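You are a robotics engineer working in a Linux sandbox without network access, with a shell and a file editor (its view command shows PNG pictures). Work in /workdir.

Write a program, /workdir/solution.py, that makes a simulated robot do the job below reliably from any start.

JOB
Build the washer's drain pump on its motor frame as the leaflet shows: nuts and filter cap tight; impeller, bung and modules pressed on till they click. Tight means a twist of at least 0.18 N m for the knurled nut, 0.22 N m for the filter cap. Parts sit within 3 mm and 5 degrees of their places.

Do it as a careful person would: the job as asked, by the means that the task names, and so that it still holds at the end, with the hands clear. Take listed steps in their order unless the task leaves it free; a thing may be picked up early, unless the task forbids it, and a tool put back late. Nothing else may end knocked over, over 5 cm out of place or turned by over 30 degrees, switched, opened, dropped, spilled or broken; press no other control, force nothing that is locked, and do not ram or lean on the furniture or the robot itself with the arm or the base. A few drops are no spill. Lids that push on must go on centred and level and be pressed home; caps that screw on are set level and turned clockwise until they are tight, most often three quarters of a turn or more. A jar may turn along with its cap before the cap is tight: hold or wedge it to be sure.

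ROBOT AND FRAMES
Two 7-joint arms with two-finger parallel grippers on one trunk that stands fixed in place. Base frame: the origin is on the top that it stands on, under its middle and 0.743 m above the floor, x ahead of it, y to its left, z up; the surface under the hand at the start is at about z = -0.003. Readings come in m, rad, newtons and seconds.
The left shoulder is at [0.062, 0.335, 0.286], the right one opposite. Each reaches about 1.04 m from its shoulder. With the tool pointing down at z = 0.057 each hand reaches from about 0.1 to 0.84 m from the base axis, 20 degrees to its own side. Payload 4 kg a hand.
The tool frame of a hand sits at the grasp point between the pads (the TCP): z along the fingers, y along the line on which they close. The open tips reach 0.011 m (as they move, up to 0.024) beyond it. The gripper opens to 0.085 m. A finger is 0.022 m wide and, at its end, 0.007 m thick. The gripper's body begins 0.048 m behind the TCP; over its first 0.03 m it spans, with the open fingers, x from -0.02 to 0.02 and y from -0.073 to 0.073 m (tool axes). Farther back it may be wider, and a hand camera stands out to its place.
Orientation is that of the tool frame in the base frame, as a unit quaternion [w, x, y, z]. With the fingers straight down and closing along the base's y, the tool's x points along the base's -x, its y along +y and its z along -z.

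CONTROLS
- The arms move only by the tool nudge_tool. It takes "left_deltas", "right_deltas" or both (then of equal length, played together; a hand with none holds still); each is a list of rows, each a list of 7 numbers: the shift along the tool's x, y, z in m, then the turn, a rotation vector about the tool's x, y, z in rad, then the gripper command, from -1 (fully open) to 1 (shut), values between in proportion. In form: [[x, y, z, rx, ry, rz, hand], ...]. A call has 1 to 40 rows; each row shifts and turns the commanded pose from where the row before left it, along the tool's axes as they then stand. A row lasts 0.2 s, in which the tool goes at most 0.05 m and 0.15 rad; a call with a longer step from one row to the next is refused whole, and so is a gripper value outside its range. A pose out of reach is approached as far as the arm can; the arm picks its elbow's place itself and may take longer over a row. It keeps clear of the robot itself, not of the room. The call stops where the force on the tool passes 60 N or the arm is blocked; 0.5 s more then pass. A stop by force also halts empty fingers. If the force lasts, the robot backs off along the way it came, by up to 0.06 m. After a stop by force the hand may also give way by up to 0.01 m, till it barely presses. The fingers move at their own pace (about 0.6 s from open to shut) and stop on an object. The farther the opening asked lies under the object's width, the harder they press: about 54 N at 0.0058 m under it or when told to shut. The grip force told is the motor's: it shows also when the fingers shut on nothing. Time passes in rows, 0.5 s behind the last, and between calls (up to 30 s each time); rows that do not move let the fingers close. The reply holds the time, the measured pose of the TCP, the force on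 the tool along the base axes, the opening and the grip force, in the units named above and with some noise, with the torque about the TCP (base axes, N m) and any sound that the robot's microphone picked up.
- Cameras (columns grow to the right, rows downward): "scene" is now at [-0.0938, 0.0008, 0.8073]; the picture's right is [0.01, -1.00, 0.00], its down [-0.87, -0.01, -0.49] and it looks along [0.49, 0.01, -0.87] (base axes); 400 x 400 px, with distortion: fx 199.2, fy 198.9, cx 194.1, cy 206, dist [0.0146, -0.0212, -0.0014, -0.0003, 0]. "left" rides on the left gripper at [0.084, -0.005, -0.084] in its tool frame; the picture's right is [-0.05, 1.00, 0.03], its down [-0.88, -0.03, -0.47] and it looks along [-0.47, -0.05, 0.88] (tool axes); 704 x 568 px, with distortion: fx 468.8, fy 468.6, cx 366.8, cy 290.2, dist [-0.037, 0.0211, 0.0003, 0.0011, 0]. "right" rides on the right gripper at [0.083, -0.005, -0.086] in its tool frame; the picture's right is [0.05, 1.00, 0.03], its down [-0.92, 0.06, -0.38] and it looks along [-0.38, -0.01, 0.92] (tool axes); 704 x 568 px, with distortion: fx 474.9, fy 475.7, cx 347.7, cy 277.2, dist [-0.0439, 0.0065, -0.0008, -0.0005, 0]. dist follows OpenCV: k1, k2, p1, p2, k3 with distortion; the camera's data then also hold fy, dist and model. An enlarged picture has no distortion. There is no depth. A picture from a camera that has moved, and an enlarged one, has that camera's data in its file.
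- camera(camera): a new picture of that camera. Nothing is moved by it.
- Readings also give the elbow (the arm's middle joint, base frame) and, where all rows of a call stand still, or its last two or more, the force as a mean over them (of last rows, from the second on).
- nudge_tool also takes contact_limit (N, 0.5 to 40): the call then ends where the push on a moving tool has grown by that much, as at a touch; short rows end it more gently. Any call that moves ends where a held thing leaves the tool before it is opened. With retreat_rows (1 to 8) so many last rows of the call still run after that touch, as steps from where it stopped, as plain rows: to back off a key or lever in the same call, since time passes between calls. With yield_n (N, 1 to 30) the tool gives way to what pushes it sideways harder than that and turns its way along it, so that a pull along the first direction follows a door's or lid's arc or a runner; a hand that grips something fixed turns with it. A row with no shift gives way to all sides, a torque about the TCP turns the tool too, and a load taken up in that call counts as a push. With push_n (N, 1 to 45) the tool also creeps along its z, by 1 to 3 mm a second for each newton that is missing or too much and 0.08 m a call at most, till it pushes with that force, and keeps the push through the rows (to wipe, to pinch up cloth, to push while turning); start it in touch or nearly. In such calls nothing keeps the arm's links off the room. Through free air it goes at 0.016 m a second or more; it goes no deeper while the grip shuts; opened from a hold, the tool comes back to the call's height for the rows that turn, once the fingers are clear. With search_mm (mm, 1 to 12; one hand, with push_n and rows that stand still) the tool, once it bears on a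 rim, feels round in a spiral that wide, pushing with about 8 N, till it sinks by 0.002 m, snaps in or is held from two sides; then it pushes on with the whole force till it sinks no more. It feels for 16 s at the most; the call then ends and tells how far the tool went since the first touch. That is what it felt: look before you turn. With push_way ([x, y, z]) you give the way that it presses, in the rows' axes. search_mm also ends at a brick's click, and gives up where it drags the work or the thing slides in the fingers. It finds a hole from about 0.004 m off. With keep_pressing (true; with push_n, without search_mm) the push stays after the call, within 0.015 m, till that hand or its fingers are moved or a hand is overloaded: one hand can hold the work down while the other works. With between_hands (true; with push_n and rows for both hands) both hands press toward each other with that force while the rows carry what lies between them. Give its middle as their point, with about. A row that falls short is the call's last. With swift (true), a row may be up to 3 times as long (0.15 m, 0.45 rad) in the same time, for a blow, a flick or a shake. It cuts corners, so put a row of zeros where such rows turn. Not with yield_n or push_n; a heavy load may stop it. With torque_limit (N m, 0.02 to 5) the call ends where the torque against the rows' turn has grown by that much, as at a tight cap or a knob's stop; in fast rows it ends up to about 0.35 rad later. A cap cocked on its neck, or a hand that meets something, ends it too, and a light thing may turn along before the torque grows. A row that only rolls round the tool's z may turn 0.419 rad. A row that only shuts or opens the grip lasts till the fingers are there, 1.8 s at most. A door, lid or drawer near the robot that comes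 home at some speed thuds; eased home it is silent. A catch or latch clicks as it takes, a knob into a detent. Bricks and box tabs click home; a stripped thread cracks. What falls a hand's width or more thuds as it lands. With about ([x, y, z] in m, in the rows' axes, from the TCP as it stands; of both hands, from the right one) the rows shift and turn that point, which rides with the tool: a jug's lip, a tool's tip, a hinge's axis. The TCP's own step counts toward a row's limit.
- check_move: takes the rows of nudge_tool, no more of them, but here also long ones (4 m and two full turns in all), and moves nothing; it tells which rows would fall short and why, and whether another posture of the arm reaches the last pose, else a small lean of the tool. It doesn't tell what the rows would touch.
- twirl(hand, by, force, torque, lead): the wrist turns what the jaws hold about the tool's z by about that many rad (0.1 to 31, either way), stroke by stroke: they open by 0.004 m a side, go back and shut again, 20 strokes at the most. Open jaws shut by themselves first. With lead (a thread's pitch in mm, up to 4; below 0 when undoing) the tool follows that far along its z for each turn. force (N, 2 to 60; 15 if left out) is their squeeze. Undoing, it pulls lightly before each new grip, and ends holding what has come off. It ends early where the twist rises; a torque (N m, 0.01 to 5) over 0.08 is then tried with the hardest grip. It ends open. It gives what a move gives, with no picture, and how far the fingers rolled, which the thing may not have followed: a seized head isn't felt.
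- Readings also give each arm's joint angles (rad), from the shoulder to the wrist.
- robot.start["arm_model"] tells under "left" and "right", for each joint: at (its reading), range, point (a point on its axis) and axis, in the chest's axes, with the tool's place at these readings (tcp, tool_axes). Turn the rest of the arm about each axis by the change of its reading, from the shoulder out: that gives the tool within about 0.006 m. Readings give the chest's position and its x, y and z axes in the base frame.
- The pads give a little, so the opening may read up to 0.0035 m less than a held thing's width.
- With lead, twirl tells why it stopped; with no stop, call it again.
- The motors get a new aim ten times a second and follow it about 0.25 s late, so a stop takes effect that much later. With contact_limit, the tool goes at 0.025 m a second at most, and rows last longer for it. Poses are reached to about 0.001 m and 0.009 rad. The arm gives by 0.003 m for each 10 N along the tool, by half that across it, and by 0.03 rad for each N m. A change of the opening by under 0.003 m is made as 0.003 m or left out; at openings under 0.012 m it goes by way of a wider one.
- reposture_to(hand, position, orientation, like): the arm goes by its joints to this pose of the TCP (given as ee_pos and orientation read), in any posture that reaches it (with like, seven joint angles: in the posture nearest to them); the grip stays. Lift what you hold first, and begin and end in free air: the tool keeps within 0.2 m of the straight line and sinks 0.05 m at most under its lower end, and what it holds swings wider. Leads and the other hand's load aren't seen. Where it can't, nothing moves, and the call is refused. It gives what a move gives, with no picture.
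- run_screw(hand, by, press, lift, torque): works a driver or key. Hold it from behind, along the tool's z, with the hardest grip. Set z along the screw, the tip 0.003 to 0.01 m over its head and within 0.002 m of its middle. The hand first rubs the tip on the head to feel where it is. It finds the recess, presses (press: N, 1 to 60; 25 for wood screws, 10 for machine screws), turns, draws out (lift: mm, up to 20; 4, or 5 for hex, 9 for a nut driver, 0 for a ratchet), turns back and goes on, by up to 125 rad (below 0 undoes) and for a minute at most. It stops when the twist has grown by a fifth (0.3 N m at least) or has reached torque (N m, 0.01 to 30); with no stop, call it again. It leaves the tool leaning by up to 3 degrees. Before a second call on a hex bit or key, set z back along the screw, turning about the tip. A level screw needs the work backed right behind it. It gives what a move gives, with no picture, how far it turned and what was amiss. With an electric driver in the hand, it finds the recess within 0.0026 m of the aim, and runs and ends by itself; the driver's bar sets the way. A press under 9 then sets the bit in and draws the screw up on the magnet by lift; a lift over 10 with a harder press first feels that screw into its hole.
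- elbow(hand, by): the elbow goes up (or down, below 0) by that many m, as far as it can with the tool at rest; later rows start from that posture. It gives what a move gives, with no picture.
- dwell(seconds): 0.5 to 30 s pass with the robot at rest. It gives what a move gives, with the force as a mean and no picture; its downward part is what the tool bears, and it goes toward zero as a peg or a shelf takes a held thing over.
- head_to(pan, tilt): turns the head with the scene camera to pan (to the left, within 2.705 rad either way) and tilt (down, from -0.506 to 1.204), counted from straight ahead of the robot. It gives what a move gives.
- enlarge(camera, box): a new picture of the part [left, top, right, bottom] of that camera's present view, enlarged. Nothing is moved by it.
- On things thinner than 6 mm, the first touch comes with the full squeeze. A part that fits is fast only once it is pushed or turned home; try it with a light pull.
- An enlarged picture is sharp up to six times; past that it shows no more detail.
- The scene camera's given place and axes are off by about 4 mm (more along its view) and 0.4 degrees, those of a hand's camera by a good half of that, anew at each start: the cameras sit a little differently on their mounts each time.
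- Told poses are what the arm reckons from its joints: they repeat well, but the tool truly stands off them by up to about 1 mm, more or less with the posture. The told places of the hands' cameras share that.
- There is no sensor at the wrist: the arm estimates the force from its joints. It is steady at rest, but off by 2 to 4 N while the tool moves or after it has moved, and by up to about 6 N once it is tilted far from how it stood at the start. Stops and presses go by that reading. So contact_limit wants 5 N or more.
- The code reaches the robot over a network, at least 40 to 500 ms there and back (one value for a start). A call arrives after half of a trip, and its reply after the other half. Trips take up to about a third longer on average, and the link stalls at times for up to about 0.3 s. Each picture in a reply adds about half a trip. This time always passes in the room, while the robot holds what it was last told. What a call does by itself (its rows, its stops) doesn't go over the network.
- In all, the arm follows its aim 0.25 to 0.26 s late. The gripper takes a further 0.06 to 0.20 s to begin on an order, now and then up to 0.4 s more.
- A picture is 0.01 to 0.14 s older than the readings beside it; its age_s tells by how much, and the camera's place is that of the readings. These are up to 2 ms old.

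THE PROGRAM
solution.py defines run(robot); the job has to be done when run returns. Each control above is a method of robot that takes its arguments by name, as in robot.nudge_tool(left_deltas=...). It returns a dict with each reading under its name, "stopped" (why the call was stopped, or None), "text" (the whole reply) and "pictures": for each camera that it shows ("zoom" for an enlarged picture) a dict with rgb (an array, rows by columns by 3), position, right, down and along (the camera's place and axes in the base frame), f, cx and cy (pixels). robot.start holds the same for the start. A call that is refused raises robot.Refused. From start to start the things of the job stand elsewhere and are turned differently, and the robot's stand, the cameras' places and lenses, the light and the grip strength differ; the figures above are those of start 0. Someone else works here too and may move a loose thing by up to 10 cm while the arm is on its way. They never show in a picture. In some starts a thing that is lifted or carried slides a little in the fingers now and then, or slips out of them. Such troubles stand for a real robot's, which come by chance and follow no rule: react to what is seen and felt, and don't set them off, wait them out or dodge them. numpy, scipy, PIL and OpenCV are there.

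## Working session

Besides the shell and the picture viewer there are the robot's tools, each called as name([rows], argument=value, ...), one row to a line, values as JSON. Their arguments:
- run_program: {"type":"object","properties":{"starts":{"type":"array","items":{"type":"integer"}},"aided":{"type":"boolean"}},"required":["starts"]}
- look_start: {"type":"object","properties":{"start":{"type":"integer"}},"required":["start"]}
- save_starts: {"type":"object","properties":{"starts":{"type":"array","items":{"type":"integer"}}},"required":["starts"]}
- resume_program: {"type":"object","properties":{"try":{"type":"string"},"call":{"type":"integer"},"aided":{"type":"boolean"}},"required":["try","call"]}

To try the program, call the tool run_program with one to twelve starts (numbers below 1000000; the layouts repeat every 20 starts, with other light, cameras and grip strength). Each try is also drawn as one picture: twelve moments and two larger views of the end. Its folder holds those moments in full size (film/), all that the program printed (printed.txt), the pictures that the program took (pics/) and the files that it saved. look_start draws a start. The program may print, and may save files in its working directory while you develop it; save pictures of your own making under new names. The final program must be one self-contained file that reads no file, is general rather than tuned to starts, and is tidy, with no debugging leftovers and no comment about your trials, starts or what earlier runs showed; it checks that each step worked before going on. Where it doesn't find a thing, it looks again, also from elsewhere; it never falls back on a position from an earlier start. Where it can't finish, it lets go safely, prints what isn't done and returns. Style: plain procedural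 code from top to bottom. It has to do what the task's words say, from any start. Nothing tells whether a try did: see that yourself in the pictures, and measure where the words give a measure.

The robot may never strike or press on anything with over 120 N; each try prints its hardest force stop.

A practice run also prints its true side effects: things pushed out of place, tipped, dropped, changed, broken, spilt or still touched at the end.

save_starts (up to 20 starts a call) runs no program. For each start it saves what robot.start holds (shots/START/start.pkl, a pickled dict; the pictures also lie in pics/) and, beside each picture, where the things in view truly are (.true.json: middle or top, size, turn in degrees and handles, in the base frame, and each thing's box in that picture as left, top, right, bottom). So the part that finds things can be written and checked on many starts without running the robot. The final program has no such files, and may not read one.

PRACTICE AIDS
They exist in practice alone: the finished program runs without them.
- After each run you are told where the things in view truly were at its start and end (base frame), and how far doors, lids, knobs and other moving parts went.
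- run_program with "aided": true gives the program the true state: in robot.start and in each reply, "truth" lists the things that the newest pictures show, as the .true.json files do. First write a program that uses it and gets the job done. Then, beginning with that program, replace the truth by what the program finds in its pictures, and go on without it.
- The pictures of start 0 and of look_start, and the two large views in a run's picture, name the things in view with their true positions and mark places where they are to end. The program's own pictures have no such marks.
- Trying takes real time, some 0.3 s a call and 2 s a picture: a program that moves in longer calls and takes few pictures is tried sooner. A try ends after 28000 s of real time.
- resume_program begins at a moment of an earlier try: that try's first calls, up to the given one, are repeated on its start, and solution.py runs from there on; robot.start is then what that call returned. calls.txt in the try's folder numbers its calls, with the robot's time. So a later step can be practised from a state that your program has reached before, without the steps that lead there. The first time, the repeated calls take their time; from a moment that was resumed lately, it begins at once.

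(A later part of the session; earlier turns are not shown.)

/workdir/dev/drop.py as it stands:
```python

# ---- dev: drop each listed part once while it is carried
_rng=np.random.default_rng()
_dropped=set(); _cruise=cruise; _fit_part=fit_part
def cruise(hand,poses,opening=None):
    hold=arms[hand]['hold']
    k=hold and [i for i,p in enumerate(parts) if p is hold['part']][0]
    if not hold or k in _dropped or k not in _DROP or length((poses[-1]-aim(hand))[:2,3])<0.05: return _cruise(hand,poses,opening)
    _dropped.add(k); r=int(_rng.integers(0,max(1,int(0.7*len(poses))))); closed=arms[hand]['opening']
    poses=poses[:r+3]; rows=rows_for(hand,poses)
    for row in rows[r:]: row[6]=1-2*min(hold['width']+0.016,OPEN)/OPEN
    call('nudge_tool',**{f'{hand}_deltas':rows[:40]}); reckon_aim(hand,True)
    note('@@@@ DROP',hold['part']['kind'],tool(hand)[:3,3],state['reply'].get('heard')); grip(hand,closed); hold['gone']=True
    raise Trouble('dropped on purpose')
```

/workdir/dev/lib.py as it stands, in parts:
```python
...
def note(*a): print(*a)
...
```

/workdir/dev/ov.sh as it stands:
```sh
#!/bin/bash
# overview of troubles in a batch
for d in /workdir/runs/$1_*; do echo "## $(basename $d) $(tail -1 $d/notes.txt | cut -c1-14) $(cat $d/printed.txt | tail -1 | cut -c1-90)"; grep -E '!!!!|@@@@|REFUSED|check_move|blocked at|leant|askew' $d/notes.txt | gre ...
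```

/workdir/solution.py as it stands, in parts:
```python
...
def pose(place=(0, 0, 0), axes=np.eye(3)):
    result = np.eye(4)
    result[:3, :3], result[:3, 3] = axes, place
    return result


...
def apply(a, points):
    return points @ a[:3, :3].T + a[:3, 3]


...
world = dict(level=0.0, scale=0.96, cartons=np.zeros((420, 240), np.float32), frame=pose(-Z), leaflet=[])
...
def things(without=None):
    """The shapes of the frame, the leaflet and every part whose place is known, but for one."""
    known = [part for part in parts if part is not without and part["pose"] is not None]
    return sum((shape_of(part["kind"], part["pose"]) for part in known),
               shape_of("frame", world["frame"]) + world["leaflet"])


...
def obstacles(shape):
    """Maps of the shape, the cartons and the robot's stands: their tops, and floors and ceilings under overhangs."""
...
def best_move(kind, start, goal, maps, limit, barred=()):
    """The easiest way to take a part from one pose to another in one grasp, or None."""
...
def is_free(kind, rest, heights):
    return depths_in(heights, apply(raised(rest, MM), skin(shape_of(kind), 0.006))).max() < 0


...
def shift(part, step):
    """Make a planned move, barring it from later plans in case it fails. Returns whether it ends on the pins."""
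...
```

```bash
cd /workdir && for d in runs/04[145]_*; do grep -A12 "plan drag" $d/notes.txt | grep -E "plan drag|dragged|seems|== plan" | sed "s/^/$(basename $d) /" | sed 's/  */ /g' | cut -c1-150; done | head -50; grep -h "== plan gasket" runs/04[45]_*/notes.txt | sed 's/.*plan gasket//' | tr '\n' ';'
```

```text
041_start74 [196 311s] == plan drag gasket right 0.36 [ -0. -35. 0.] [ 0.24 0.42 -0.88]
041_start74 [206 345s] dragged [ 0.29 -28.9 -7.28] [0.6 4. 8.2] [310.61 429.69 -2.53] []
041_start74 [223 372s] seems gasket [312.34 444.85 -2.51] 0.99 up 1.0
041_start74 [234 389s] == plan gasket left 0.23 lean -0 
041_start74 [765 1734s] == plan drag bung right 0.73 [ -0. -90. 0.] [-0.24 0.42 -0.88]
041_start74 [771 1752s] == plan drag bung right 0.73 [ -0. -90. 0.] [-0.24 0.42 -0.88]
041_start74 [775 1761s] == plan drag bung right 0.73 [ -0. -90. 0.] [-0.24 0.42 -0.88]
041_start74 [779 1769s] == plan drag bung right 0.73 [ -0. -90. 0.] [-0.24 0.42 -0.88]
041_start74 [783 1778s] == plan drag bung right 0.73 [ -0. -90. 0.] [-0.24 0.42 -0.88]
041_start74 [787 1786s] == plan drag bung right 0.73 [ -0. -90. 0.] [-0.24 0.42 -0.88]
041_start74 [791 1795s] == plan drag bung right 0.73 [ -0. -90. 0.] [-0.24 0.42 -0.88]
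041_start74 [795 1803s] == plan drag bung right 0.73 [ -0. -90. 0.] [-0.24 0.42 -0.88]
041_start74 [799 1811s] == plan drag bung right 0.73 [ -0. -90. 0.] [-0.24 0.42 -0.88]
041_start74 [803 1819s] == plan drag bung right 0.73 [ -0. -90. 0.] [-0.24 0.42 -0.88]
041_start78 [704 1803s] == plan drag capacitor right 0.11 [-24.75 24.75 0. ] [ 0.24 0.42 -0.88]
041_start78 [714 1839s] dragged [-20.17 25.33 1.21] [ 3.6 -3.7 7.8] [352.61 109.92 2.06] []
041_start78 [727 1865s] seems capacitor [356.03 110.67 2.06] 0.85 up -0.0
041_start78 [744 1906s] == plan capacitor right 0.01 lean 10 halfway
041_start81 [224 390s] == plan drag gasket left 0.16 [-13.39 -32.34 0. ] [-0.48 0. -0.88]
041_start81 [231 410s] dragged [-11.67 -30.37 -7. ] [2.3 3.4 9.7] [253.87 317.24 -4.56] []
041_start81 [242 426s] seems gasket [256.1 330.59 -4.53] 0.99 up 1.0
041_start81 [251 442s] == plan gasket right 0.15 lean -1 
041_start83 [213 404s] == plan drag gasket left 0.10 [ 13.39 -32.34 0. ] [-0.42 0.24 -0.88]
041_start83 [222 430s] dragged [ 11.9 -29.43 -7.04] [-2. 8.3 7.7] [357.79 513.66 -1.28] []
041_start83 [233 445s] seems gasket [359.89 505.21 -1.23] 0.99 up 1.0
041_start83 [245 466s] == plan gasket left 0.10 lean -0 
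041_start83 [608 1441s] == plan drag capacitor left 0.10 [13.39 32.34 0. ] [-0. -0. -1.]
041_start83 [616 1470s] dragged [14.61 30.29 1.53] [-2.5 -3.2 8.3] [518.7 281.74 2.03] []
041_start83 [626 1485s] seems capacitor [520.14 278.7 2.04] 0.83 up -0.0
041_start83 [642 1518s] == plan capacitor left 0.01 lean 10 halfway
041_start84 [201 401s] == plan drag gasket right 0.22 [ -0. -90. 0.] [-0.42 0.24 -0.88]
041_start84 [208 424s] dragged [ 1.17 -85.94 -7.03] [-1.3 3.8 7.6] [185.29 237.01 2.57] []
041_start84 [223 454s] seems gasket [187.15 222.78 2.57] 0.94 up 1.0
041_start84 [233 474s] == plan gasket right 0.10 lean 1 
041_start85 [184 373s] == plan drag coil left 0.37 [55.43 22.96 0. ] [ 0. -0.72 -0.7 ]
041_start85 [194 411s] dragged [55.48 17.9 -6.49] [-4. -1.8 9.1] [ 284.97 -492.2 6.71] []
041_start85 [210 444s] seems coil [ 288.29 -492.57 6.76] 0.83 up 1.0
041_start85 [222 489s] == plan coil right 0.47 lean -20 
044_start103 [196 321s] == plan drag gasket left 0.10 [ 13.39 -32.34 0. ] [-0.42 0.24 -0.88]
044_start103 [203 345s] dragged [ 12.64 -30.24 -7.2 ] [-2. 3.6 8.6] [358.66 515.08 -0.71] []
044_start103 [214 358s] seems gasket [360.53 527.31 -0.72] 1.00 up 1.0
044_start103 [227 377s] == plan gasket left 0.10 lean 0 
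044_start103 [564 1256s] == plan drag capacitor left 0.12 [24.75 24.75 0. ] [ 0. -0.48 -0.88]
044_start103 [570 1287s] dragged [24.3 23.46 0.72] [-4.4 1.3 7.5] [531.35 274.43 2.54] []
044_start103 [583 1310s] seems capacitor [530.23 272.67 2.55] 0.83 up 0.0
044_start103 [602 1352s] == plan capacitor left 0.02 lean 0 halfway
044_start105 [219 405s] == plan drag coil left 0.37 [55.43 22.96 0. ] [ 0. -0.72 -0.7 ]
044_start105 [227 440s] dragged [51.93 16.7 -5.89] [-3.3 -3.3 7.9] [ 285.23 -492.98 6.26] []
044_start105 [241 469s] seems coil [ 284.69 -494.66 6.29] 0.88 up 1.0
044_start105 [256 503s] == plan coil right 0.57 lean -30 
 left 0.10 lean 0 ; left 0.10 lean -0 ; right 0.35 lean -0 ; right 0.10 lean 0 ; right 0.10 lean 0 ; right 0.10 lean 0 ; right 0.13 lean 0 ; left 0.10 lean -0 ; right 0.14 lean -0 ; left 0.10 lean -0 ; left 0.12 lean 0 ; left 0.17 lean -0 ; left 0.34 lean -0 ; left 0.10 lean -0 ; right 0.10 lean 0 ; right 0.14 lean -0 ; right 0.13 lean 0 ; right 0.10 lean 0 ; right 0.10 lean 0 ; right 0.25 lean 0 ; right 0.10 lean -0 ; right 0.13 lean 0 ; right 0.10 lean -0 ; left 0.10 lean 0 ; left 0.10 lean 0 ; right 0.10 lean -0 ; right 0.10 lean -0 ;
```

```bash
cd /workdir && cat > dev/wallt.py <<'E'

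# ---- dev: put some parts near the wall and forget them
_walled=set(); _WALL=set(_rng.choice([0,1,2,5,6,8,9,10,11,12,13],2,replace=False).tolist())
def fit_part(part):
    k=[i for i,p in enumerate(parts) if p is part][0]; kind=part['kind']
    if k in _WALL and k not in _walled and part['pose'] is not None:
        _walled.add(k); _dropped.add(k); maps=obstacles(things(part))
        for _ in range(20):
            spot=apply(world['frame'],np.array([_rng.choice([-1,1])*_rng.uniform(0.25,0.45),_rng.uniform(0.26,0.315),0]))
            goal=pose((spot-part['pose'][:3,3])*[1,1,0])@part['pose']
            step=is_free(kind,goal,maps['tops'][4]) and best_move(kind,part['pose'],goal,maps,0.8)
            if step:
                shift(part,dict(step,halfway=True)); note('@@@@ WALL',kind,spot); part.update(pose=None,last=spot-0.09*X,examined=False); break
    _fit_part(part)
E
./mk; cat dev/drop.py dev/wallt.py >> solution.py; echo "_DROP={k for k in range(17) if _rng.random()<0.3}" >> solution.py; python -m py_compile solution.py
```

```text
(no output)
```

run_program(starts=[118,42,43,44,56,59,51,54,46,47,49,52], aided=true)

```text
start 118: the program ran to its end; ended at 2376 s after 1142 calls; force stops 0; side effects: none; picture: runs/047_start118/film.png
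truly, at the start (base frame, m): magnet rotor middle [0.289, 0.182, 0.025], turned 138.0 degrees; copper coil middle [0.582, -0.059, 0.008], turned -172.0 degrees; copper coil middle [0.18, -0.122, 0.008], turned -178.0 degrees; bearing plate middle [0.304, 0.266, 0.005], turned -5.0 degrees; housing gasket middle [0.478, 0.308, -0.001]; pump housing middle [0.45, -0.089, 0.024], turned -88.0 degrees; rubber buffer middle [0.424, -0.276, -0.001], turned -132.0 degrees; rubber buffer middle [0.356, 0.036, -0.001], turned -128.0 degrees; lint filter middle [0.321, 0.337, 0.016], turned -129.0 degrees; impeller middle [0.527, 0.447, 0.002], turned 123.0 degrees; knurled nut middle [0.542, 0.177, 0.002], turned 112.0 degrees; knurled nut middle [0.337, -0.085, 0.002], turned 98.0 degrees; filter cap middle [0.619, -0.165, 0.015], turned 153.0 degrees; drain bung middle [0.626, 0.471, 0.004], turned -88.0 degrees; cut-out module middle [0.265, 0.006, 0.002], turned 177.0 degrees; capacitor module middle [0.256, 0.345, 0.002], turned 165.0 degrees
truly, at the end (base frame, m): 
All parts are fitted.

start 42: the program ran to its end; ended at 2827 s after 1172 calls; force stops 0; side effects: none; picture: runs/047_start42/film.png
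truly, at the start (base frame, m): magnet rotor middle [0.355, -0.176, 0.029], turned -24.0 degrees; copper coil middle [0.233, 0.324, 0.011], turned -47.0 degrees; copper coil middle [0.294, 0.254, 0.011], turned 158.0 degrees; bearing plate middle [0.418, 0.385, 0.015], turned 79.0 degrees; shaft seal middle [0.233, -0.025, 0.003], turned -83.0 degrees; housing gasket middle [0.091, 0.163, 0.001]; pump housing middle [0.462, -0.152, 0.028], turned -91.0 degrees; rubber buffer middle [0.327, 0.109, 0.002], turned -53.0 degrees; rubber buffer middle [0.366, -0.308, 0.002], turned 133.0 degrees; lint filter middle [0.645, 0.282, 0.019], turned -77.0 degrees; impeller middle [0.224, 0.035, 0.004], turned -60.0 degrees; knurled nut middle [0.355, -0.089, 0.005], turned -11.0 degrees; knurled nut middle [0.166, 0.223, 0.005], turned 154.0 degrees; filter cap middle [0.503, -0.307, 0.018], turned -119.0 degrees; drain bung middle [0.338, 0.029, 0.006], turned 66.0 degrees; cut-out module middle [0.496, -0.249, 0.005], turned -175.0 degrees
truly, at the end (base frame, m): bearing plate middle [0.445, 0.067, 0.063], turned 91.0 degrees; housing gasket middle [0.445, 0.067, 0.063]; pump housing middle [0.445, 0.068, 0.098], turned -89.0 degrees; lint filter middle [0.446, 0.068, 0.118], turned 167.0 degrees; knurled nut middle [0.446, 0.003, 0.09], turned -17.0 degrees; filter cap middle [0.445, 0.068, 0.137], turned 135.0 degrees; drain bung middle [0.401, 0.067, 0.096], turned 91.0 degrees; cut-out module middle [0.389, 0.105, 0.03], turned 91.0 degrees; capacitor module middle [0.391, 0.027, 0.03], turned 92.0 degrees; drain hose pack middle [0.25, 0.594, 0.029], turned -88.0 degrees; drive belt pack middle [0.318, -0.453, 0.029], turned -114.0 degrees; door seal pack middle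 [0.518, 0.597, 0.038], turned -106.0 degrees
All parts are fitted.

start 43: the program ran to its end; ended at 3686 s after 1568 calls; force stops 0; side effects: none; picture: runs/047_start43/film.png
truly, at the start (base frame, m): magnet rotor middle [0.343, 0.491, 0.025], turned 40.0 degrees; copper coil middle [0.234, 0.131, 0.009], turned 176.0 degrees; copper coil middle [0.318, 0.33, 0.009], turned 52.0 degrees; bearing plate middle [0.266, 0.232, 0.005], turned 174.0 degrees; shaft seal middle [0.344, -0.245, 0.001], turned -55.0 degrees; housing gasket middle [0.345, 0.546, -0.001]; pump housing middle [0.421, -0.089, 0.024], turned -99.0 degrees; rubber buffer middle [0.292, 0.158, 0.0], turned 173.0 degrees; rubber buffer middle [0.525, 0.168, 0.0], turned 169.0 degrees; lint filter middle [0.514, 0.319, 0.017], turned 80.0 degrees; impeller middle [0.36, 0.407, 0.002], turned -133.0 degrees; knurled nut middle [0.554, 0.409, 0.003], turned -16.0 degrees; knurled nut middle [0.215, -0.162, 0.003], turned -1.0 degrees; filter cap middle [0.479, -0.217, 0.015], turned 33.0 degrees; drain bung middle [0.325, 0.049, 0.004], turned -137.0 degrees; cut-out module middle [0.484, 0.056, 0.003], turned 164.0 degrees
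truly, at the end (base frame, m): magnet rotor middle [0.434, 0.173, 0.048], turned -71.0 degrees; copper coil middle [0.432, 0.146, 0.031], turned -4.0 degrees; copper coil middle [0.436, 0.201, 0.031], turned 177.0 degrees; bearing plate middle [0.434, 0.173, 0.057], turned 87.0 degrees; housing gasket middle [0.433, 0.173, 0.058]; pump housing middle [0.434, 0.173, 0.091], turned -93.0 degrees; rubber buffer middle [0.438, 0.234, 0.072], turned 49.0 degrees; lint filter middle [0.434, 0.174, 0.11], turned -165.0 degrees; impeller middle [0.434, 0.173, 0.075], turned 176.0 degrees; knurled nut middle [0.43, 0.112, 0.083], turned 100.0 degrees; filter cap middle [0.434, 0.173, 0.128], turned 42.0 degrees; drain bung middle [0.392, 0.175, 0.089], turned 162.0 degrees; capacitor module middle [0.381, 0.139, 0.026], turned 87.0 degrees; drain hose pack middle [0.311, 0.689, 0.027], turned -52.0 degrees; drive belt pack middle [0.313, -0.365, 0.027], turned -89.0 degrees; ribbed rest middle [0.499, 0.493, 0.002], turned -61.0 degrees
All parts are fitted.

start 44: the program ran to its end; ended at 3475 s after 1319 calls; force stops 0; side effects: none; picture: runs/047_start44/film.png
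truly, at the start (base frame, m): magnet rotor middle [0.278, 0.111, 0.029], turned -164.0 degrees; copper coil middle [0.368, 0.128, 0.012], turned 176.0 degrees; copper coil middle [0.318, -0.187, 0.012], turned 154.0 degrees; bearing plate middle [0.272, 0.349, 0.008], turned 67.0 degrees; shaft seal middle [0.494, 0.302, 0.004], turned -51.0 degrees; housing gasket middle [0.186, 0.326, 0.002]; pump housing middle [0.415, -0.089, 0.028], turned 164.0 degrees; rubber buffer middle [0.34, 0.277, 0.003], turned -111.0 degrees; rubber buffer middle [0.298, -0.325, 0.003], turned 126.0 degrees; lint filter middle [0.422, 0.227, 0.02], turned -55.0 degrees; impeller middle [0.422, 0.311, 0.005], turned 168.0 degrees; knurled nut middle [0.194, -0.004, 0.006], turned -25.0 degrees; knurled nut middle [0.156, -0.263, 0.006], turned 55.0 degrees; filter cap middle [0.459, -0.298, 0.018], turned 150.0 degrees; cut-out module middle [0.347, 0.071, 0.006], turned -180.0 degrees; capacitor module middle [0.315, 0.142, 0.006], turned -1.0 degrees
truly, at the end (base frame, m): magnet rotor middle [0.472, 0.089, 0.051], turned 143.0 degrees; copper coil middle [0.475, 0.117, 0.034], turned 174.0 degrees; copper coil middle [0.469, 0.061, 0.034], turned 84.0 degrees; bearing plate middle [0.472, 0.089, 0.061], turned 84.0 degrees; shaft seal middle [0.472, 0.088, 0.064], turned -157.0 degrees; housing gasket middle [0.473, 0.089, 0.062]; pump housing middle [0.472, 0.088, 0.096], turned -96.0 degrees; rubber buffer middle [0.479, 0.151, 0.076], turned -40.0 degrees; lint filter middle [0.472, 0.088, 0.115], turned -67.0 degrees; impeller middle [0.472, 0.089, 0.079], turned 174.0 degrees; knurled nut middle [0.478, 0.151, 0.088], turned -53.0 degrees; knurled nut middle [0.465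, 0.027, 0.088], turned 32.0 degrees; filter cap middle [0.472, 0.088, 0.133], turned 41.0 degrees; drain bung middle [0.43, 0.093, 0.094], turned -147.0 degrees; cut-out module middle [0.424, 0.132, 0.03], turned 84.0 degrees; capacitor module middle [0.416, 0.057, 0.03], turned 84.0 degrees
All parts are fitted.

start 56: the program ran to its end; ended at 3016 s after 1025 calls; force stops 0; side effects: none; picture: runs/047_start56/film.png
truly, at the start (base frame, m): magnet rotor middle [0.314, 0.534, 0.024], turned -131.0 degrees; copper coil middle [0.106, 0.009, 0.007], turned 49.0 degrees; copper coil middle [0.274, 0.5, 0.007], turned -130.0 degrees; bearing plate middle [0.584, 0.428, 0.003], turned 120.0 degrees; shaft seal middle [0.381, -0.167, -0.002], turned -98.0 degrees; housing gasket middle [0.341, 0.372, -0.004]; pump housing middle [0.455, -0.04, 0.023], turned -80.0 degrees; rubber buffer middle [0.461, 0.551, -0.003], turned 92.0 degrees; rubber buffer middle [0.284, 0.255, -0.003], turned -120.0 degrees; lint filter middle [0.475, -0.223, 0.015], turned -92.0 degrees; impeller middle [0.339, 0.251, 0.0], turned 152.0 degrees; knurled nut middle [0.271, 0.083, 0.0], turned 112.0 degrees; knurled nut middle [0.407, -0.294, 0.0], turned -100.0 degrees; filter cap middle [0.318, 0.158, 0.013], turned -102.0 degrees; cut-out module middle [0.246, 0.181, 0.0], turned -112.0 degrees; capacitor module middle [0.062, -0.075, 0.0], turned -94.0 degrees
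truly, at the end (base frame, m): magnet rotor middle [0.44, 0.148, 0.047], turned 137.0 degrees; copper coil middle [0.443, 0.177, 0.03], turned 84.0 degrees; bearing plate middle [0.44, 0.148, 0.057], turned 85.0 degrees; housing gasket middle [0.441, 0.149, 0.058]; pump housing middle [0.467, 0.008, 0.031], turned -45.0 degrees; rubber buffer middle [0.461, 0.551, -0.003], turned 92.0 degrees; rubber buffer middle [0.284, 0.255, -0.003], turned -120.0 degrees; lint filter middle [0.475, -0.223, 0.015], turned -92.0 degrees; impeller middle [0.44, 0.148, 0.075], turned 174.0 degrees; knurled nut middle [0.271, 0.083, 0.0], turned 112.0 degrees; knurled nut middle [0.407, -0.294, 0.0], turned -100.0 degrees; filter cap middle [0.318, 0.158, 0.013], turned -102.0 degrees; cut-out module middle [0.246, 0.181, 0.0], turned -112.0 degrees; capacitor module middle [0.062, -0.075, 0.0], turned -94.0 degrees; drive belt pack middle [0.258, -0.351, 0.093], turned -135.0 degrees; drain hose pack middle [0.372, 0.702, 0.024], turned -93.0 degrees
Gave up, as the housing lies where neither hand gets at it. Not fitted: housing, buffer, buffer, nut, nut, filter, cap, capacitor, cut-out, bung

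start 59: the program ran to its end; ended at 2404 s after 1190 calls; force stops 0; side effects: none; picture: runs/047_start59/film.png
truly, at the start (base frame, m): magnet rotor middle [0.362, -0.061, 0.024], turned 70.0 degrees; copper coil middle [0.519, 0.18, 0.007], turned 139.0 degrees; copper coil middle [0.238, -0.325, 0.007], turned 94.0 degrees; bearing plate middle [0.334, 0.196, 0.003], turned 75.0 degrees; shaft seal middle [0.234, -0.175, -0.001], turned -38.0 degrees; housing gasket middle [0.301, 0.055, -0.003]; pump housing middle [0.5, -0.234, 0.023], turned 102.0 degrees; rubber buffer middle [0.515, -0.348, -0.002], turned -148.0 degrees; lint filter middle [0.201, -0.052, 0.015], turned -62.0 degrees; impeller middle [0.343, 0.442, 0.0], turned -160.0 degrees; knurled nut middle [0.335, -0.124, 0.001], turned -48.0 degrees; knurled nut middle [0.566, -0.082, 0.001], turned -75.0 degrees; filter cap middle [0.452, 0.335, 0.013], turned -165.0 degrees; drain bung middle [0.43, 0.121, 0.002], turned -110.0 degrees; cut-out module middle [0.289, -0.08, 0.001], turned 92.0 degrees; capacitor module middle [0.345, -0.346, 0.001], turned -72.0 degrees
truly, at the end (base frame, m): magnet rotor middle [0.479, 0.01, 0.046], turned 143.0 degrees; copper coil middle [0.481, 0.038, 0.029], turned 85.0 degrees; copper coil middle [0.477, -0.018, 0.029], turned 85.0 degrees; bearing plate middle [0.479, 0.01, 0.056], turned 85.0 degrees; housing gasket middle [0.478, 0.009, 0.057]; pump housing middle [0.479, 0.01, 0.091], turned -95.0 degrees; impeller middle [0.479, 0.01, 0.074], turned -94.0 degrees; knurled nut middle [0.484, 0.072, 0.083], turned -23.0 degrees; knurled nut middle [0.474, -0.052, 0.083], turned -116.0 degrees; filter cap middle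 [0.479, 0.01, 0.128], turned 155.0 degrees; drain bung middle [0.437, 0.014, 0.089], turned -170.0 degrees; cut-out module middle [0.431, 0.052, 0.025], turned 85.0 degrees; capacitor module middle [0.424, -0.023, 0.025], turned 85.0 degrees; drive belt pack middle [0.311, -0.5, 0.025], turned -99.0 degrees; drain hose pack middle [0.423, 0.525, 0.025], turned -129.0 degrees
All parts are fitted.

start 51: the program ran to its end; ended at 5696 s after 1837 calls; force stops 0; side effects: dp nut1 on the floor; picture: runs/047_start51/film.png
truly, at the start (base frame, m): magnet rotor middle [0.444, -0.009, 0.029], turned -173.0 degrees; copper coil middle [0.306, 0.369, 0.011], turned 153.0 degrees; copper coil middle [0.347, -0.105, 0.011], turned -177.0 degrees; bearing plate middle [0.245, 0.198, 0.008], turned 166.0 degrees; shaft seal middle [0.495, -0.227, 0.003], turned 43.0 degrees; housing gasket middle [0.212, 0.45, 0.001]; pump housing middle [0.542, -0.063, 0.028], turned 21.0 degrees; rubber buffer middle [0.453, -0.151, 0.002], turned -92.0 degrees; rubber buffer middle [0.291, -0.062, 0.002], turned -80.0 degrees; lint filter middle [0.189, 0.08, 0.02], turned -84.0 degrees; impeller middle [0.325, 0.054, 0.005], turned -168.0 degrees; knurled nut middle [0.511, -0.284, 0.005], turned 130.0 degrees; knurled nut middle [0.542, 0.04, 0.005], turned -175.0 degrees; filter cap middle [0.606, -0.183, 0.018], turned 55.0 degrees; drain bung middle [0.257, 0.269, 0.007], turned -151.0 degrees; cut-out module middle [0.465, 0.357, 0.005], turned -54.0 degrees
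truly, at the end (base frame, m): magnet rotor middle [0.451, 0.14, 0.052], turned -149.0 degrees; copper coil middle [0.455, 0.111, 0.035], turned -83.0 degrees; copper coil middle [0.448, 0.17, 0.035], turned -83.0 degrees; bearing plate middle [0.451, 0.14, 0.063], turned 97.0 degrees; shaft seal middle [0.452, 0.14, 0.066], turned 66.0 degrees; pump housing middle [0.451, 0.14, 0.098], turned -83.0 degrees; rubber buffer middle [0.444, 0.204, 0.078], turned -97.0 degrees; rubber buffer middle [0.46, 0.076, 0.078], turned -167.0 degrees; lint filter middle [0.189, 0.08, 0.02], turned -84.0 degrees; impeller middle [0.451, 0.14, 0.081], turned -83.0 degrees; knurled nut middle [0.511, -0.284, 0.005], turned 130.0 degrees; knurled nut middle [1.048, -2.115, -0.735], turned 94.0 degrees; filter cap middle [0.606, -0.183, 0.018], turned 55.0 degrees; drain bung middle [0.257, 0.269, 0.007], turned -151.0 degrees; cut-out module middle [0.465, 0.357, 0.005], turned -54.0 degrees; capacitor module middle [0.353, 0.415, 0.005], turned -57.0 degrees
Gave up, as the nut was not found. Not fitted: nut, nut, filter, cap, capacitor, cut-out, bung

start 54: the program ran to its end; ended at 3296 s after 1331 calls; force stops 0; side effects: none; picture: runs/047_start54/film.png
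truly, at the start (base frame, m): magnet rotor middle [0.222, 0.161, 0.025], turned -130.0 degrees; copper coil middle [0.293, 0.123, 0.008], turned -132.0 degrees; copper coil middle [0.628, 0.346, 0.008], turned 91.0 degrees; bearing plate middle [0.42, 0.216, 0.011], turned 89.0 degrees; shaft seal middle [0.357, 0.03, -0.001], turned -12.0 degrees; housing gasket middle [0.31, 0.464, -0.002]; pump housing middle [0.462, -0.125, 0.024], turned -167.0 degrees; rubber buffer middle [0.463, 0.391, -0.001], turned -26.0 degrees; rubber buffer middle [0.423, -0.334, -0.001], turned 4.0 degrees; lint filter middle [0.26, -0.309, 0.016], turned -78.0 degrees; impeller middle [0.412, -0.252, 0.001], turned 166.0 degrees; knurled nut middle [0.581, -0.219, 0.001], turned 156.0 degrees; knurled nut middle [0.187, -0.177, 0.001], turned -176.0 degrees; filter cap middle [0.506, -0.277, 0.014], turned -177.0 degrees; drain bung middle [0.556, 0.069, 0.003], turned 23.0 degrees; cut-out module middle [0.309, -0.043, 0.001], turned -109.0 degrees
truly, at the end (base frame, m): copper coil middle [0.482, 0.047, 0.031], turned -4.0 degrees; copper coil middle [0.486, 0.104, 0.031], turned -4.0 degrees; bearing plate middle [0.483, 0.076, 0.058], turned 86.0 degrees; shaft seal middle [0.484, 0.076, 0.062], turned 23.0 degrees; housing gasket middle [0.482, 0.075, 0.059]; pump housing middle [0.484, 0.075, 0.093], turned -94.0 degrees; rubber buffer middle [0.489, 0.139, 0.073], turned 41.0 degrees; impeller middle [0.484, 0.076, 0.076], turned -94.0 degrees; knurled nut middle [0.488, 0.139, 0.085], turned 9.0 degrees; knurled nut middle [0.479, 0.013, 0.085], turned -73.0 degrees; filter cap middle [0.484, 0.075, 0.131], turned 139.0 degrees; drain bung middle [0.441, 0.079,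 0.091], turned 31.0 degrees; cut-out module middle [0.434, 0.118, 0.026], turned 86.0 degrees; capacitor module middle [0.428, 0.042, 0.026], turned 86.0 degrees; drain hose pack middle [0.4, 0.574, 0.024], turned -139.0 degrees; drive belt pack middle [0.325, -0.459, 0.024], turned 85.0 degrees
All parts are fitted.

start 46: the program ran to its end; ended at 2484 s after 1212 calls; force stops 0; side effects: none; picture: runs/047_start46/film.png
truly, at the start (base frame, m): magnet rotor middle [0.419, 0.307, 0.028], turned -91.0 degrees; copper coil middle [0.56, -0.021, 0.011], turned 114.0 degrees; copper coil middle [0.268, 0.148, 0.011], turned -18.0 degrees; bearing plate middle [0.336, 0.395, 0.007], turned -25.0 degrees; shaft seal middle [0.514, -0.189, 0.003], turned -1.0 degrees; housing gasket middle [0.258, -0.009, 0.001]; pump housing middle [0.609, -0.368, 0.027], turned 86.0 degrees; lint filter middle [0.404, -0.256, 0.019], turned 97.0 degrees; impeller middle [0.394, -0.159, 0.004], turned 90.0 degrees; knurled nut middle [0.31, -0.11, 0.005], turned 35.0 degrees; knurled nut middle [0.338, -0.054, 0.005], turned 137.0 degrees; filter cap middle [0.262, -0.329, 0.017], turned -170.0 degrees; cut-out module middle [0.404, 0.139, 0.005], turned 132.0 degrees; capacitor module middle [0.464, -0.395, 0.005], turned -109.0 degrees; ribbed rest middle [0.505, 0.304, 0.003], turned -86.0 degrees; leaflet middle [0.701, -0.022, 0.137], turned -94.0 degrees
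truly, at the end (base frame, m): magnet rotor middle [0.482, -0.007, 0.05], turned -157.0 degrees; copper coil middle [0.48, -0.035, 0.033], turned 86.0 degrees; copper coil middle [0.484, 0.021, 0.033], turned -4.0 degrees; bearing plate middle [0.482, -0.008, 0.06], turned -94.0 degrees; housing gasket middle [0.482, -0.006, 0.061]; pump housing middle [0.482, -0.007, 0.094], turned -94.0 degrees; filter cap middle [0.482, -0.007, 0.132], turned 87.0 degrees; drain bung middle [0.44, -0.004, 0.092], turned -109.0 degrees; cut-out module middle [0.433, 0.034, 0.029], turned 86.0 degrees; capacitor module middle [0.428, -0.042, 0.03], turned 86.0 degrees; drive belt pack middle [0.314, -0.521, 0.027], turned -86.0 degrees; drain hose pack middle [0.4, 0.544, 0.027], turned -92.0 degrees
All parts are fitted.

start 47: the program ran to its end; ended at 2397 s after 1144 calls; force stops 0; side effects: none; picture: runs/047_start47/film.png
truly, at the start (base frame, m): magnet rotor middle [0.321, 0.195, 0.025], turned 8.0 degrees; copper coil middle [0.506, 0.121, 0.008], turned -60.0 degrees; copper coil middle [0.429, -0.369, 0.008], turned -100.0 degrees; bearing plate middle [0.362, 0.352, 0.005], turned 26.0 degrees; shaft seal middle [0.654, 0.31, 0.001], turned -82.0 degrees; housing gasket middle [0.149, 0.238, -0.001]; pump housing middle [0.485, -0.252, 0.024], turned -77.0 degrees; rubber buffer middle [0.391, -0.263, 0.0], turned 103.0 degrees; rubber buffer middle [0.663, -0.322, 0.0], turned -100.0 degrees; lint filter middle [0.197, 0.162, 0.016], turned 88.0 degrees; impeller middle [0.473, 0.148, 0.002], turned -12.0 degrees; knurled nut middle [0.298, -0.236, 0.002], turned 97.0 degrees; filter cap middle [0.549, -0.411, 0.015], turned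 -93.0 degrees; drain bung middle [0.327, -0.344, 0.004], turned -28.0 degrees; cut-out module middle [0.573, -0.082, 0.002], turned -58.0 degrees; capacitor module middle [0.556, 0.097, 0.002], turned -79.0 degrees
truly, at the end (base frame, m): magnet rotor middle [0.493, -0.015, 0.048], turned 30.0 degrees; copper coil middle [0.496, -0.043, 0.031], turned -173.0 degrees; copper coil middle [0.49, 0.013, 0.031], turned 6.0 degrees; bearing plate middle [0.493, -0.015, 0.057], turned -84.0 degrees; shaft seal middle [0.493, -0.015, 0.06], turned 75.0 degrees; housing gasket middle [0.492, -0.013, 0.058]; pump housing middle [0.493, -0.015, 0.091], turned -83.0 degrees; rubber buffer middle [0.486, 0.046, 0.072], turned -48.0 degrees; impeller middle [0.493, -0.015, 0.075], turned -84.0 degrees; filter cap middle [0.494, -0.015, 0.128], turned 124.0 degrees; drain bung middle [0.452, -0.02, 0.089], turned 157.0 degrees; cut-out module middle [0.438, 0.016, 0.026], turned 96.0 degrees; capacitor module middle [0.446, -0.058, 0.027], turned 97.0 degrees; drive belt pack middle [0.428, -0.56, 0.101], turned -65.0 degrees; drain hose pack middle [0.316, 0.495, 0.025], turned -69.0 degrees
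All parts are fitted.

start 49: the program ran to its end; ended at 2760 s after 1331 calls; force stops 0; side effects: none; picture: runs/047_start49/film.png
truly, at the start (base frame, m): magnet rotor middle [0.243, 0.104, 0.02], turned 21.0 degrees; copper coil middle [0.356, -0.103, 0.004], turned -34.0 degrees; copper coil middle [0.246, -0.319, 0.004], turned -78.0 degrees; bearing plate middle [0.471, 0.427, 0.009], turned -18.0 degrees; shaft seal middle [0.321, -0.026, -0.004], turned -102.0 degrees; housing gasket middle [0.35, 0.287, -0.006]; pump housing middle [0.563, -0.27, 0.019], turned 152.0 degrees; rubber buffer middle [0.346, 0.086, -0.005], turned 2.0 degrees; rubber buffer middle [0.346, 0.043, -0.005], turned 17.0 degrees; lint filter middle [0.514, 0.259, 0.012], turned 171.0 degrees; impeller middle [0.386, 0.042, -0.003], turned -142.0 degrees; knurled nut middle [0.387, 0.192, -0.002], turned 66.0 degrees; knurled nut middle [0.429, 0.335, -0.002], turned 99.0 degrees; filter cap middle [0.273, 0.32, 0.01], turned 125.0 degrees; drain bung middle [0.257, -0.064, -0.001], turned 43.0 degrees; cut-out module middle [0.45, -0.053, -0.002], turned -102.0 degrees
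truly, at the end (base frame, m): copper coil middle [0.471, 0.03, 0.026], turned 86.0 degrees; copper coil middle [0.476, 0.086, 0.026], turned -95.0 degrees; bearing plate middle [0.473, 0.058, 0.053], turned -94.0 degrees; housing gasket middle [0.473, 0.056, 0.053]; pump housing middle [0.474, 0.058, 0.087], turned -95.0 degrees; lint filter middle [0.474, 0.057, 0.106], turned 150.0 degrees; knurled nut middle [0.468, -0.004, 0.079], turned 12.0 degrees; filter cap middle [0.474, 0.057, 0.123], turned 55.0 degrees; drain bung middle [0.432, 0.061, 0.085], turned 159.0 degrees; drain hose pack middle [0.373, 0.6, 0.022], turned -84.0 degrees; drive belt pack middle [0.269, -0.452, 0.022], turned -103.0 degrees
All parts are fitted.

start 52: the program ran to its end; ended at 3274 s after 1353 calls; force stops 0; side effects: none; picture: runs/047_start52/film.png
truly, at the start (base frame, m): magnet rotor middle [0.283, -0.22, 0.029], turned 10.0 degrees; copper coil middle [0.227, -0.075, 0.011], turned 74.0 degrees; copper coil middle [0.346, 0.003, 0.011], turned 64.0 degrees; bearing plate middle [0.325, 0.392, 0.008], turned 89.0 degrees; housing gasket middle [0.54, 0.383, 0.001]; pump housing middle [0.519, -0.157, 0.028], turned -102.0 degrees; rubber buffer middle [0.359, -0.074, 0.002], turned -148.0 degrees; rubber buffer middle [0.34, 0.204, 0.002], turned 133.0 degrees; lint filter middle [0.434, -0.373, 0.019], turned -100.0 degrees; knurled nut middle [0.39, -0.354, 0.005], turned -85.0 degrees; knurled nut middle [0.22, 0.098, 0.005], turned 109.0 degrees; filter cap middle [0.395, 0.191, 0.018], turned -176.0 degrees; drain bung middle [0.565, -0.373, 0.006], turned -2.0 degrees; cut-out module middle [0.651, -0.179, 0.005], turned 74.0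 degrees; capacitor module middle [0.278, -0.034, 0.005], turned -164.0 degrees; leaflet middle [0.679, 0.066, 0.132], turned -87.0 degrees
truly, at the end (base frame, m): copper coil middle [0.468, 0.002, 0.035], turned 94.0 degrees; copper coil middle [0.463, 0.061, 0.035], turned 5.0 degrees; bearing plate middle [0.466, 0.032, 0.063], turned 95.0 degrees; housing gasket middle [0.467, 0.033, 0.064]; pump housing middle [0.466, 0.032, 0.099], turned -85.0 degrees; rubber buffer middle [0.471, -0.033, 0.079], turned -135.0 degrees; rubber buffer middle [0.46, 0.097, 0.079], turned 49.0 degrees; knurled nut middle [0.471, -0.033, 0.09], turned -129.0 degrees; filter cap middle [0.466, 0.032, 0.138], turned -58.0 degrees; drain bung middle [0.422, 0.028, 0.097], turned 46.0 degrees; cut-out module middle [0.408, 0.067, 0.03], turned -85.0 degrees; capacitor module middle [0.415, -0.012, 0.03], turned -85.0 degrees; drain hose pack middle [0.281, 0.567, 0.028], turned -85.0 degrees; drive belt pack middle [0.411, -0.504, 0.075], turned -96.0 degrees; door seal pack middle [0.572, 0.563, 0.042], turned -114.0 degrees
All parts are fitted.
```

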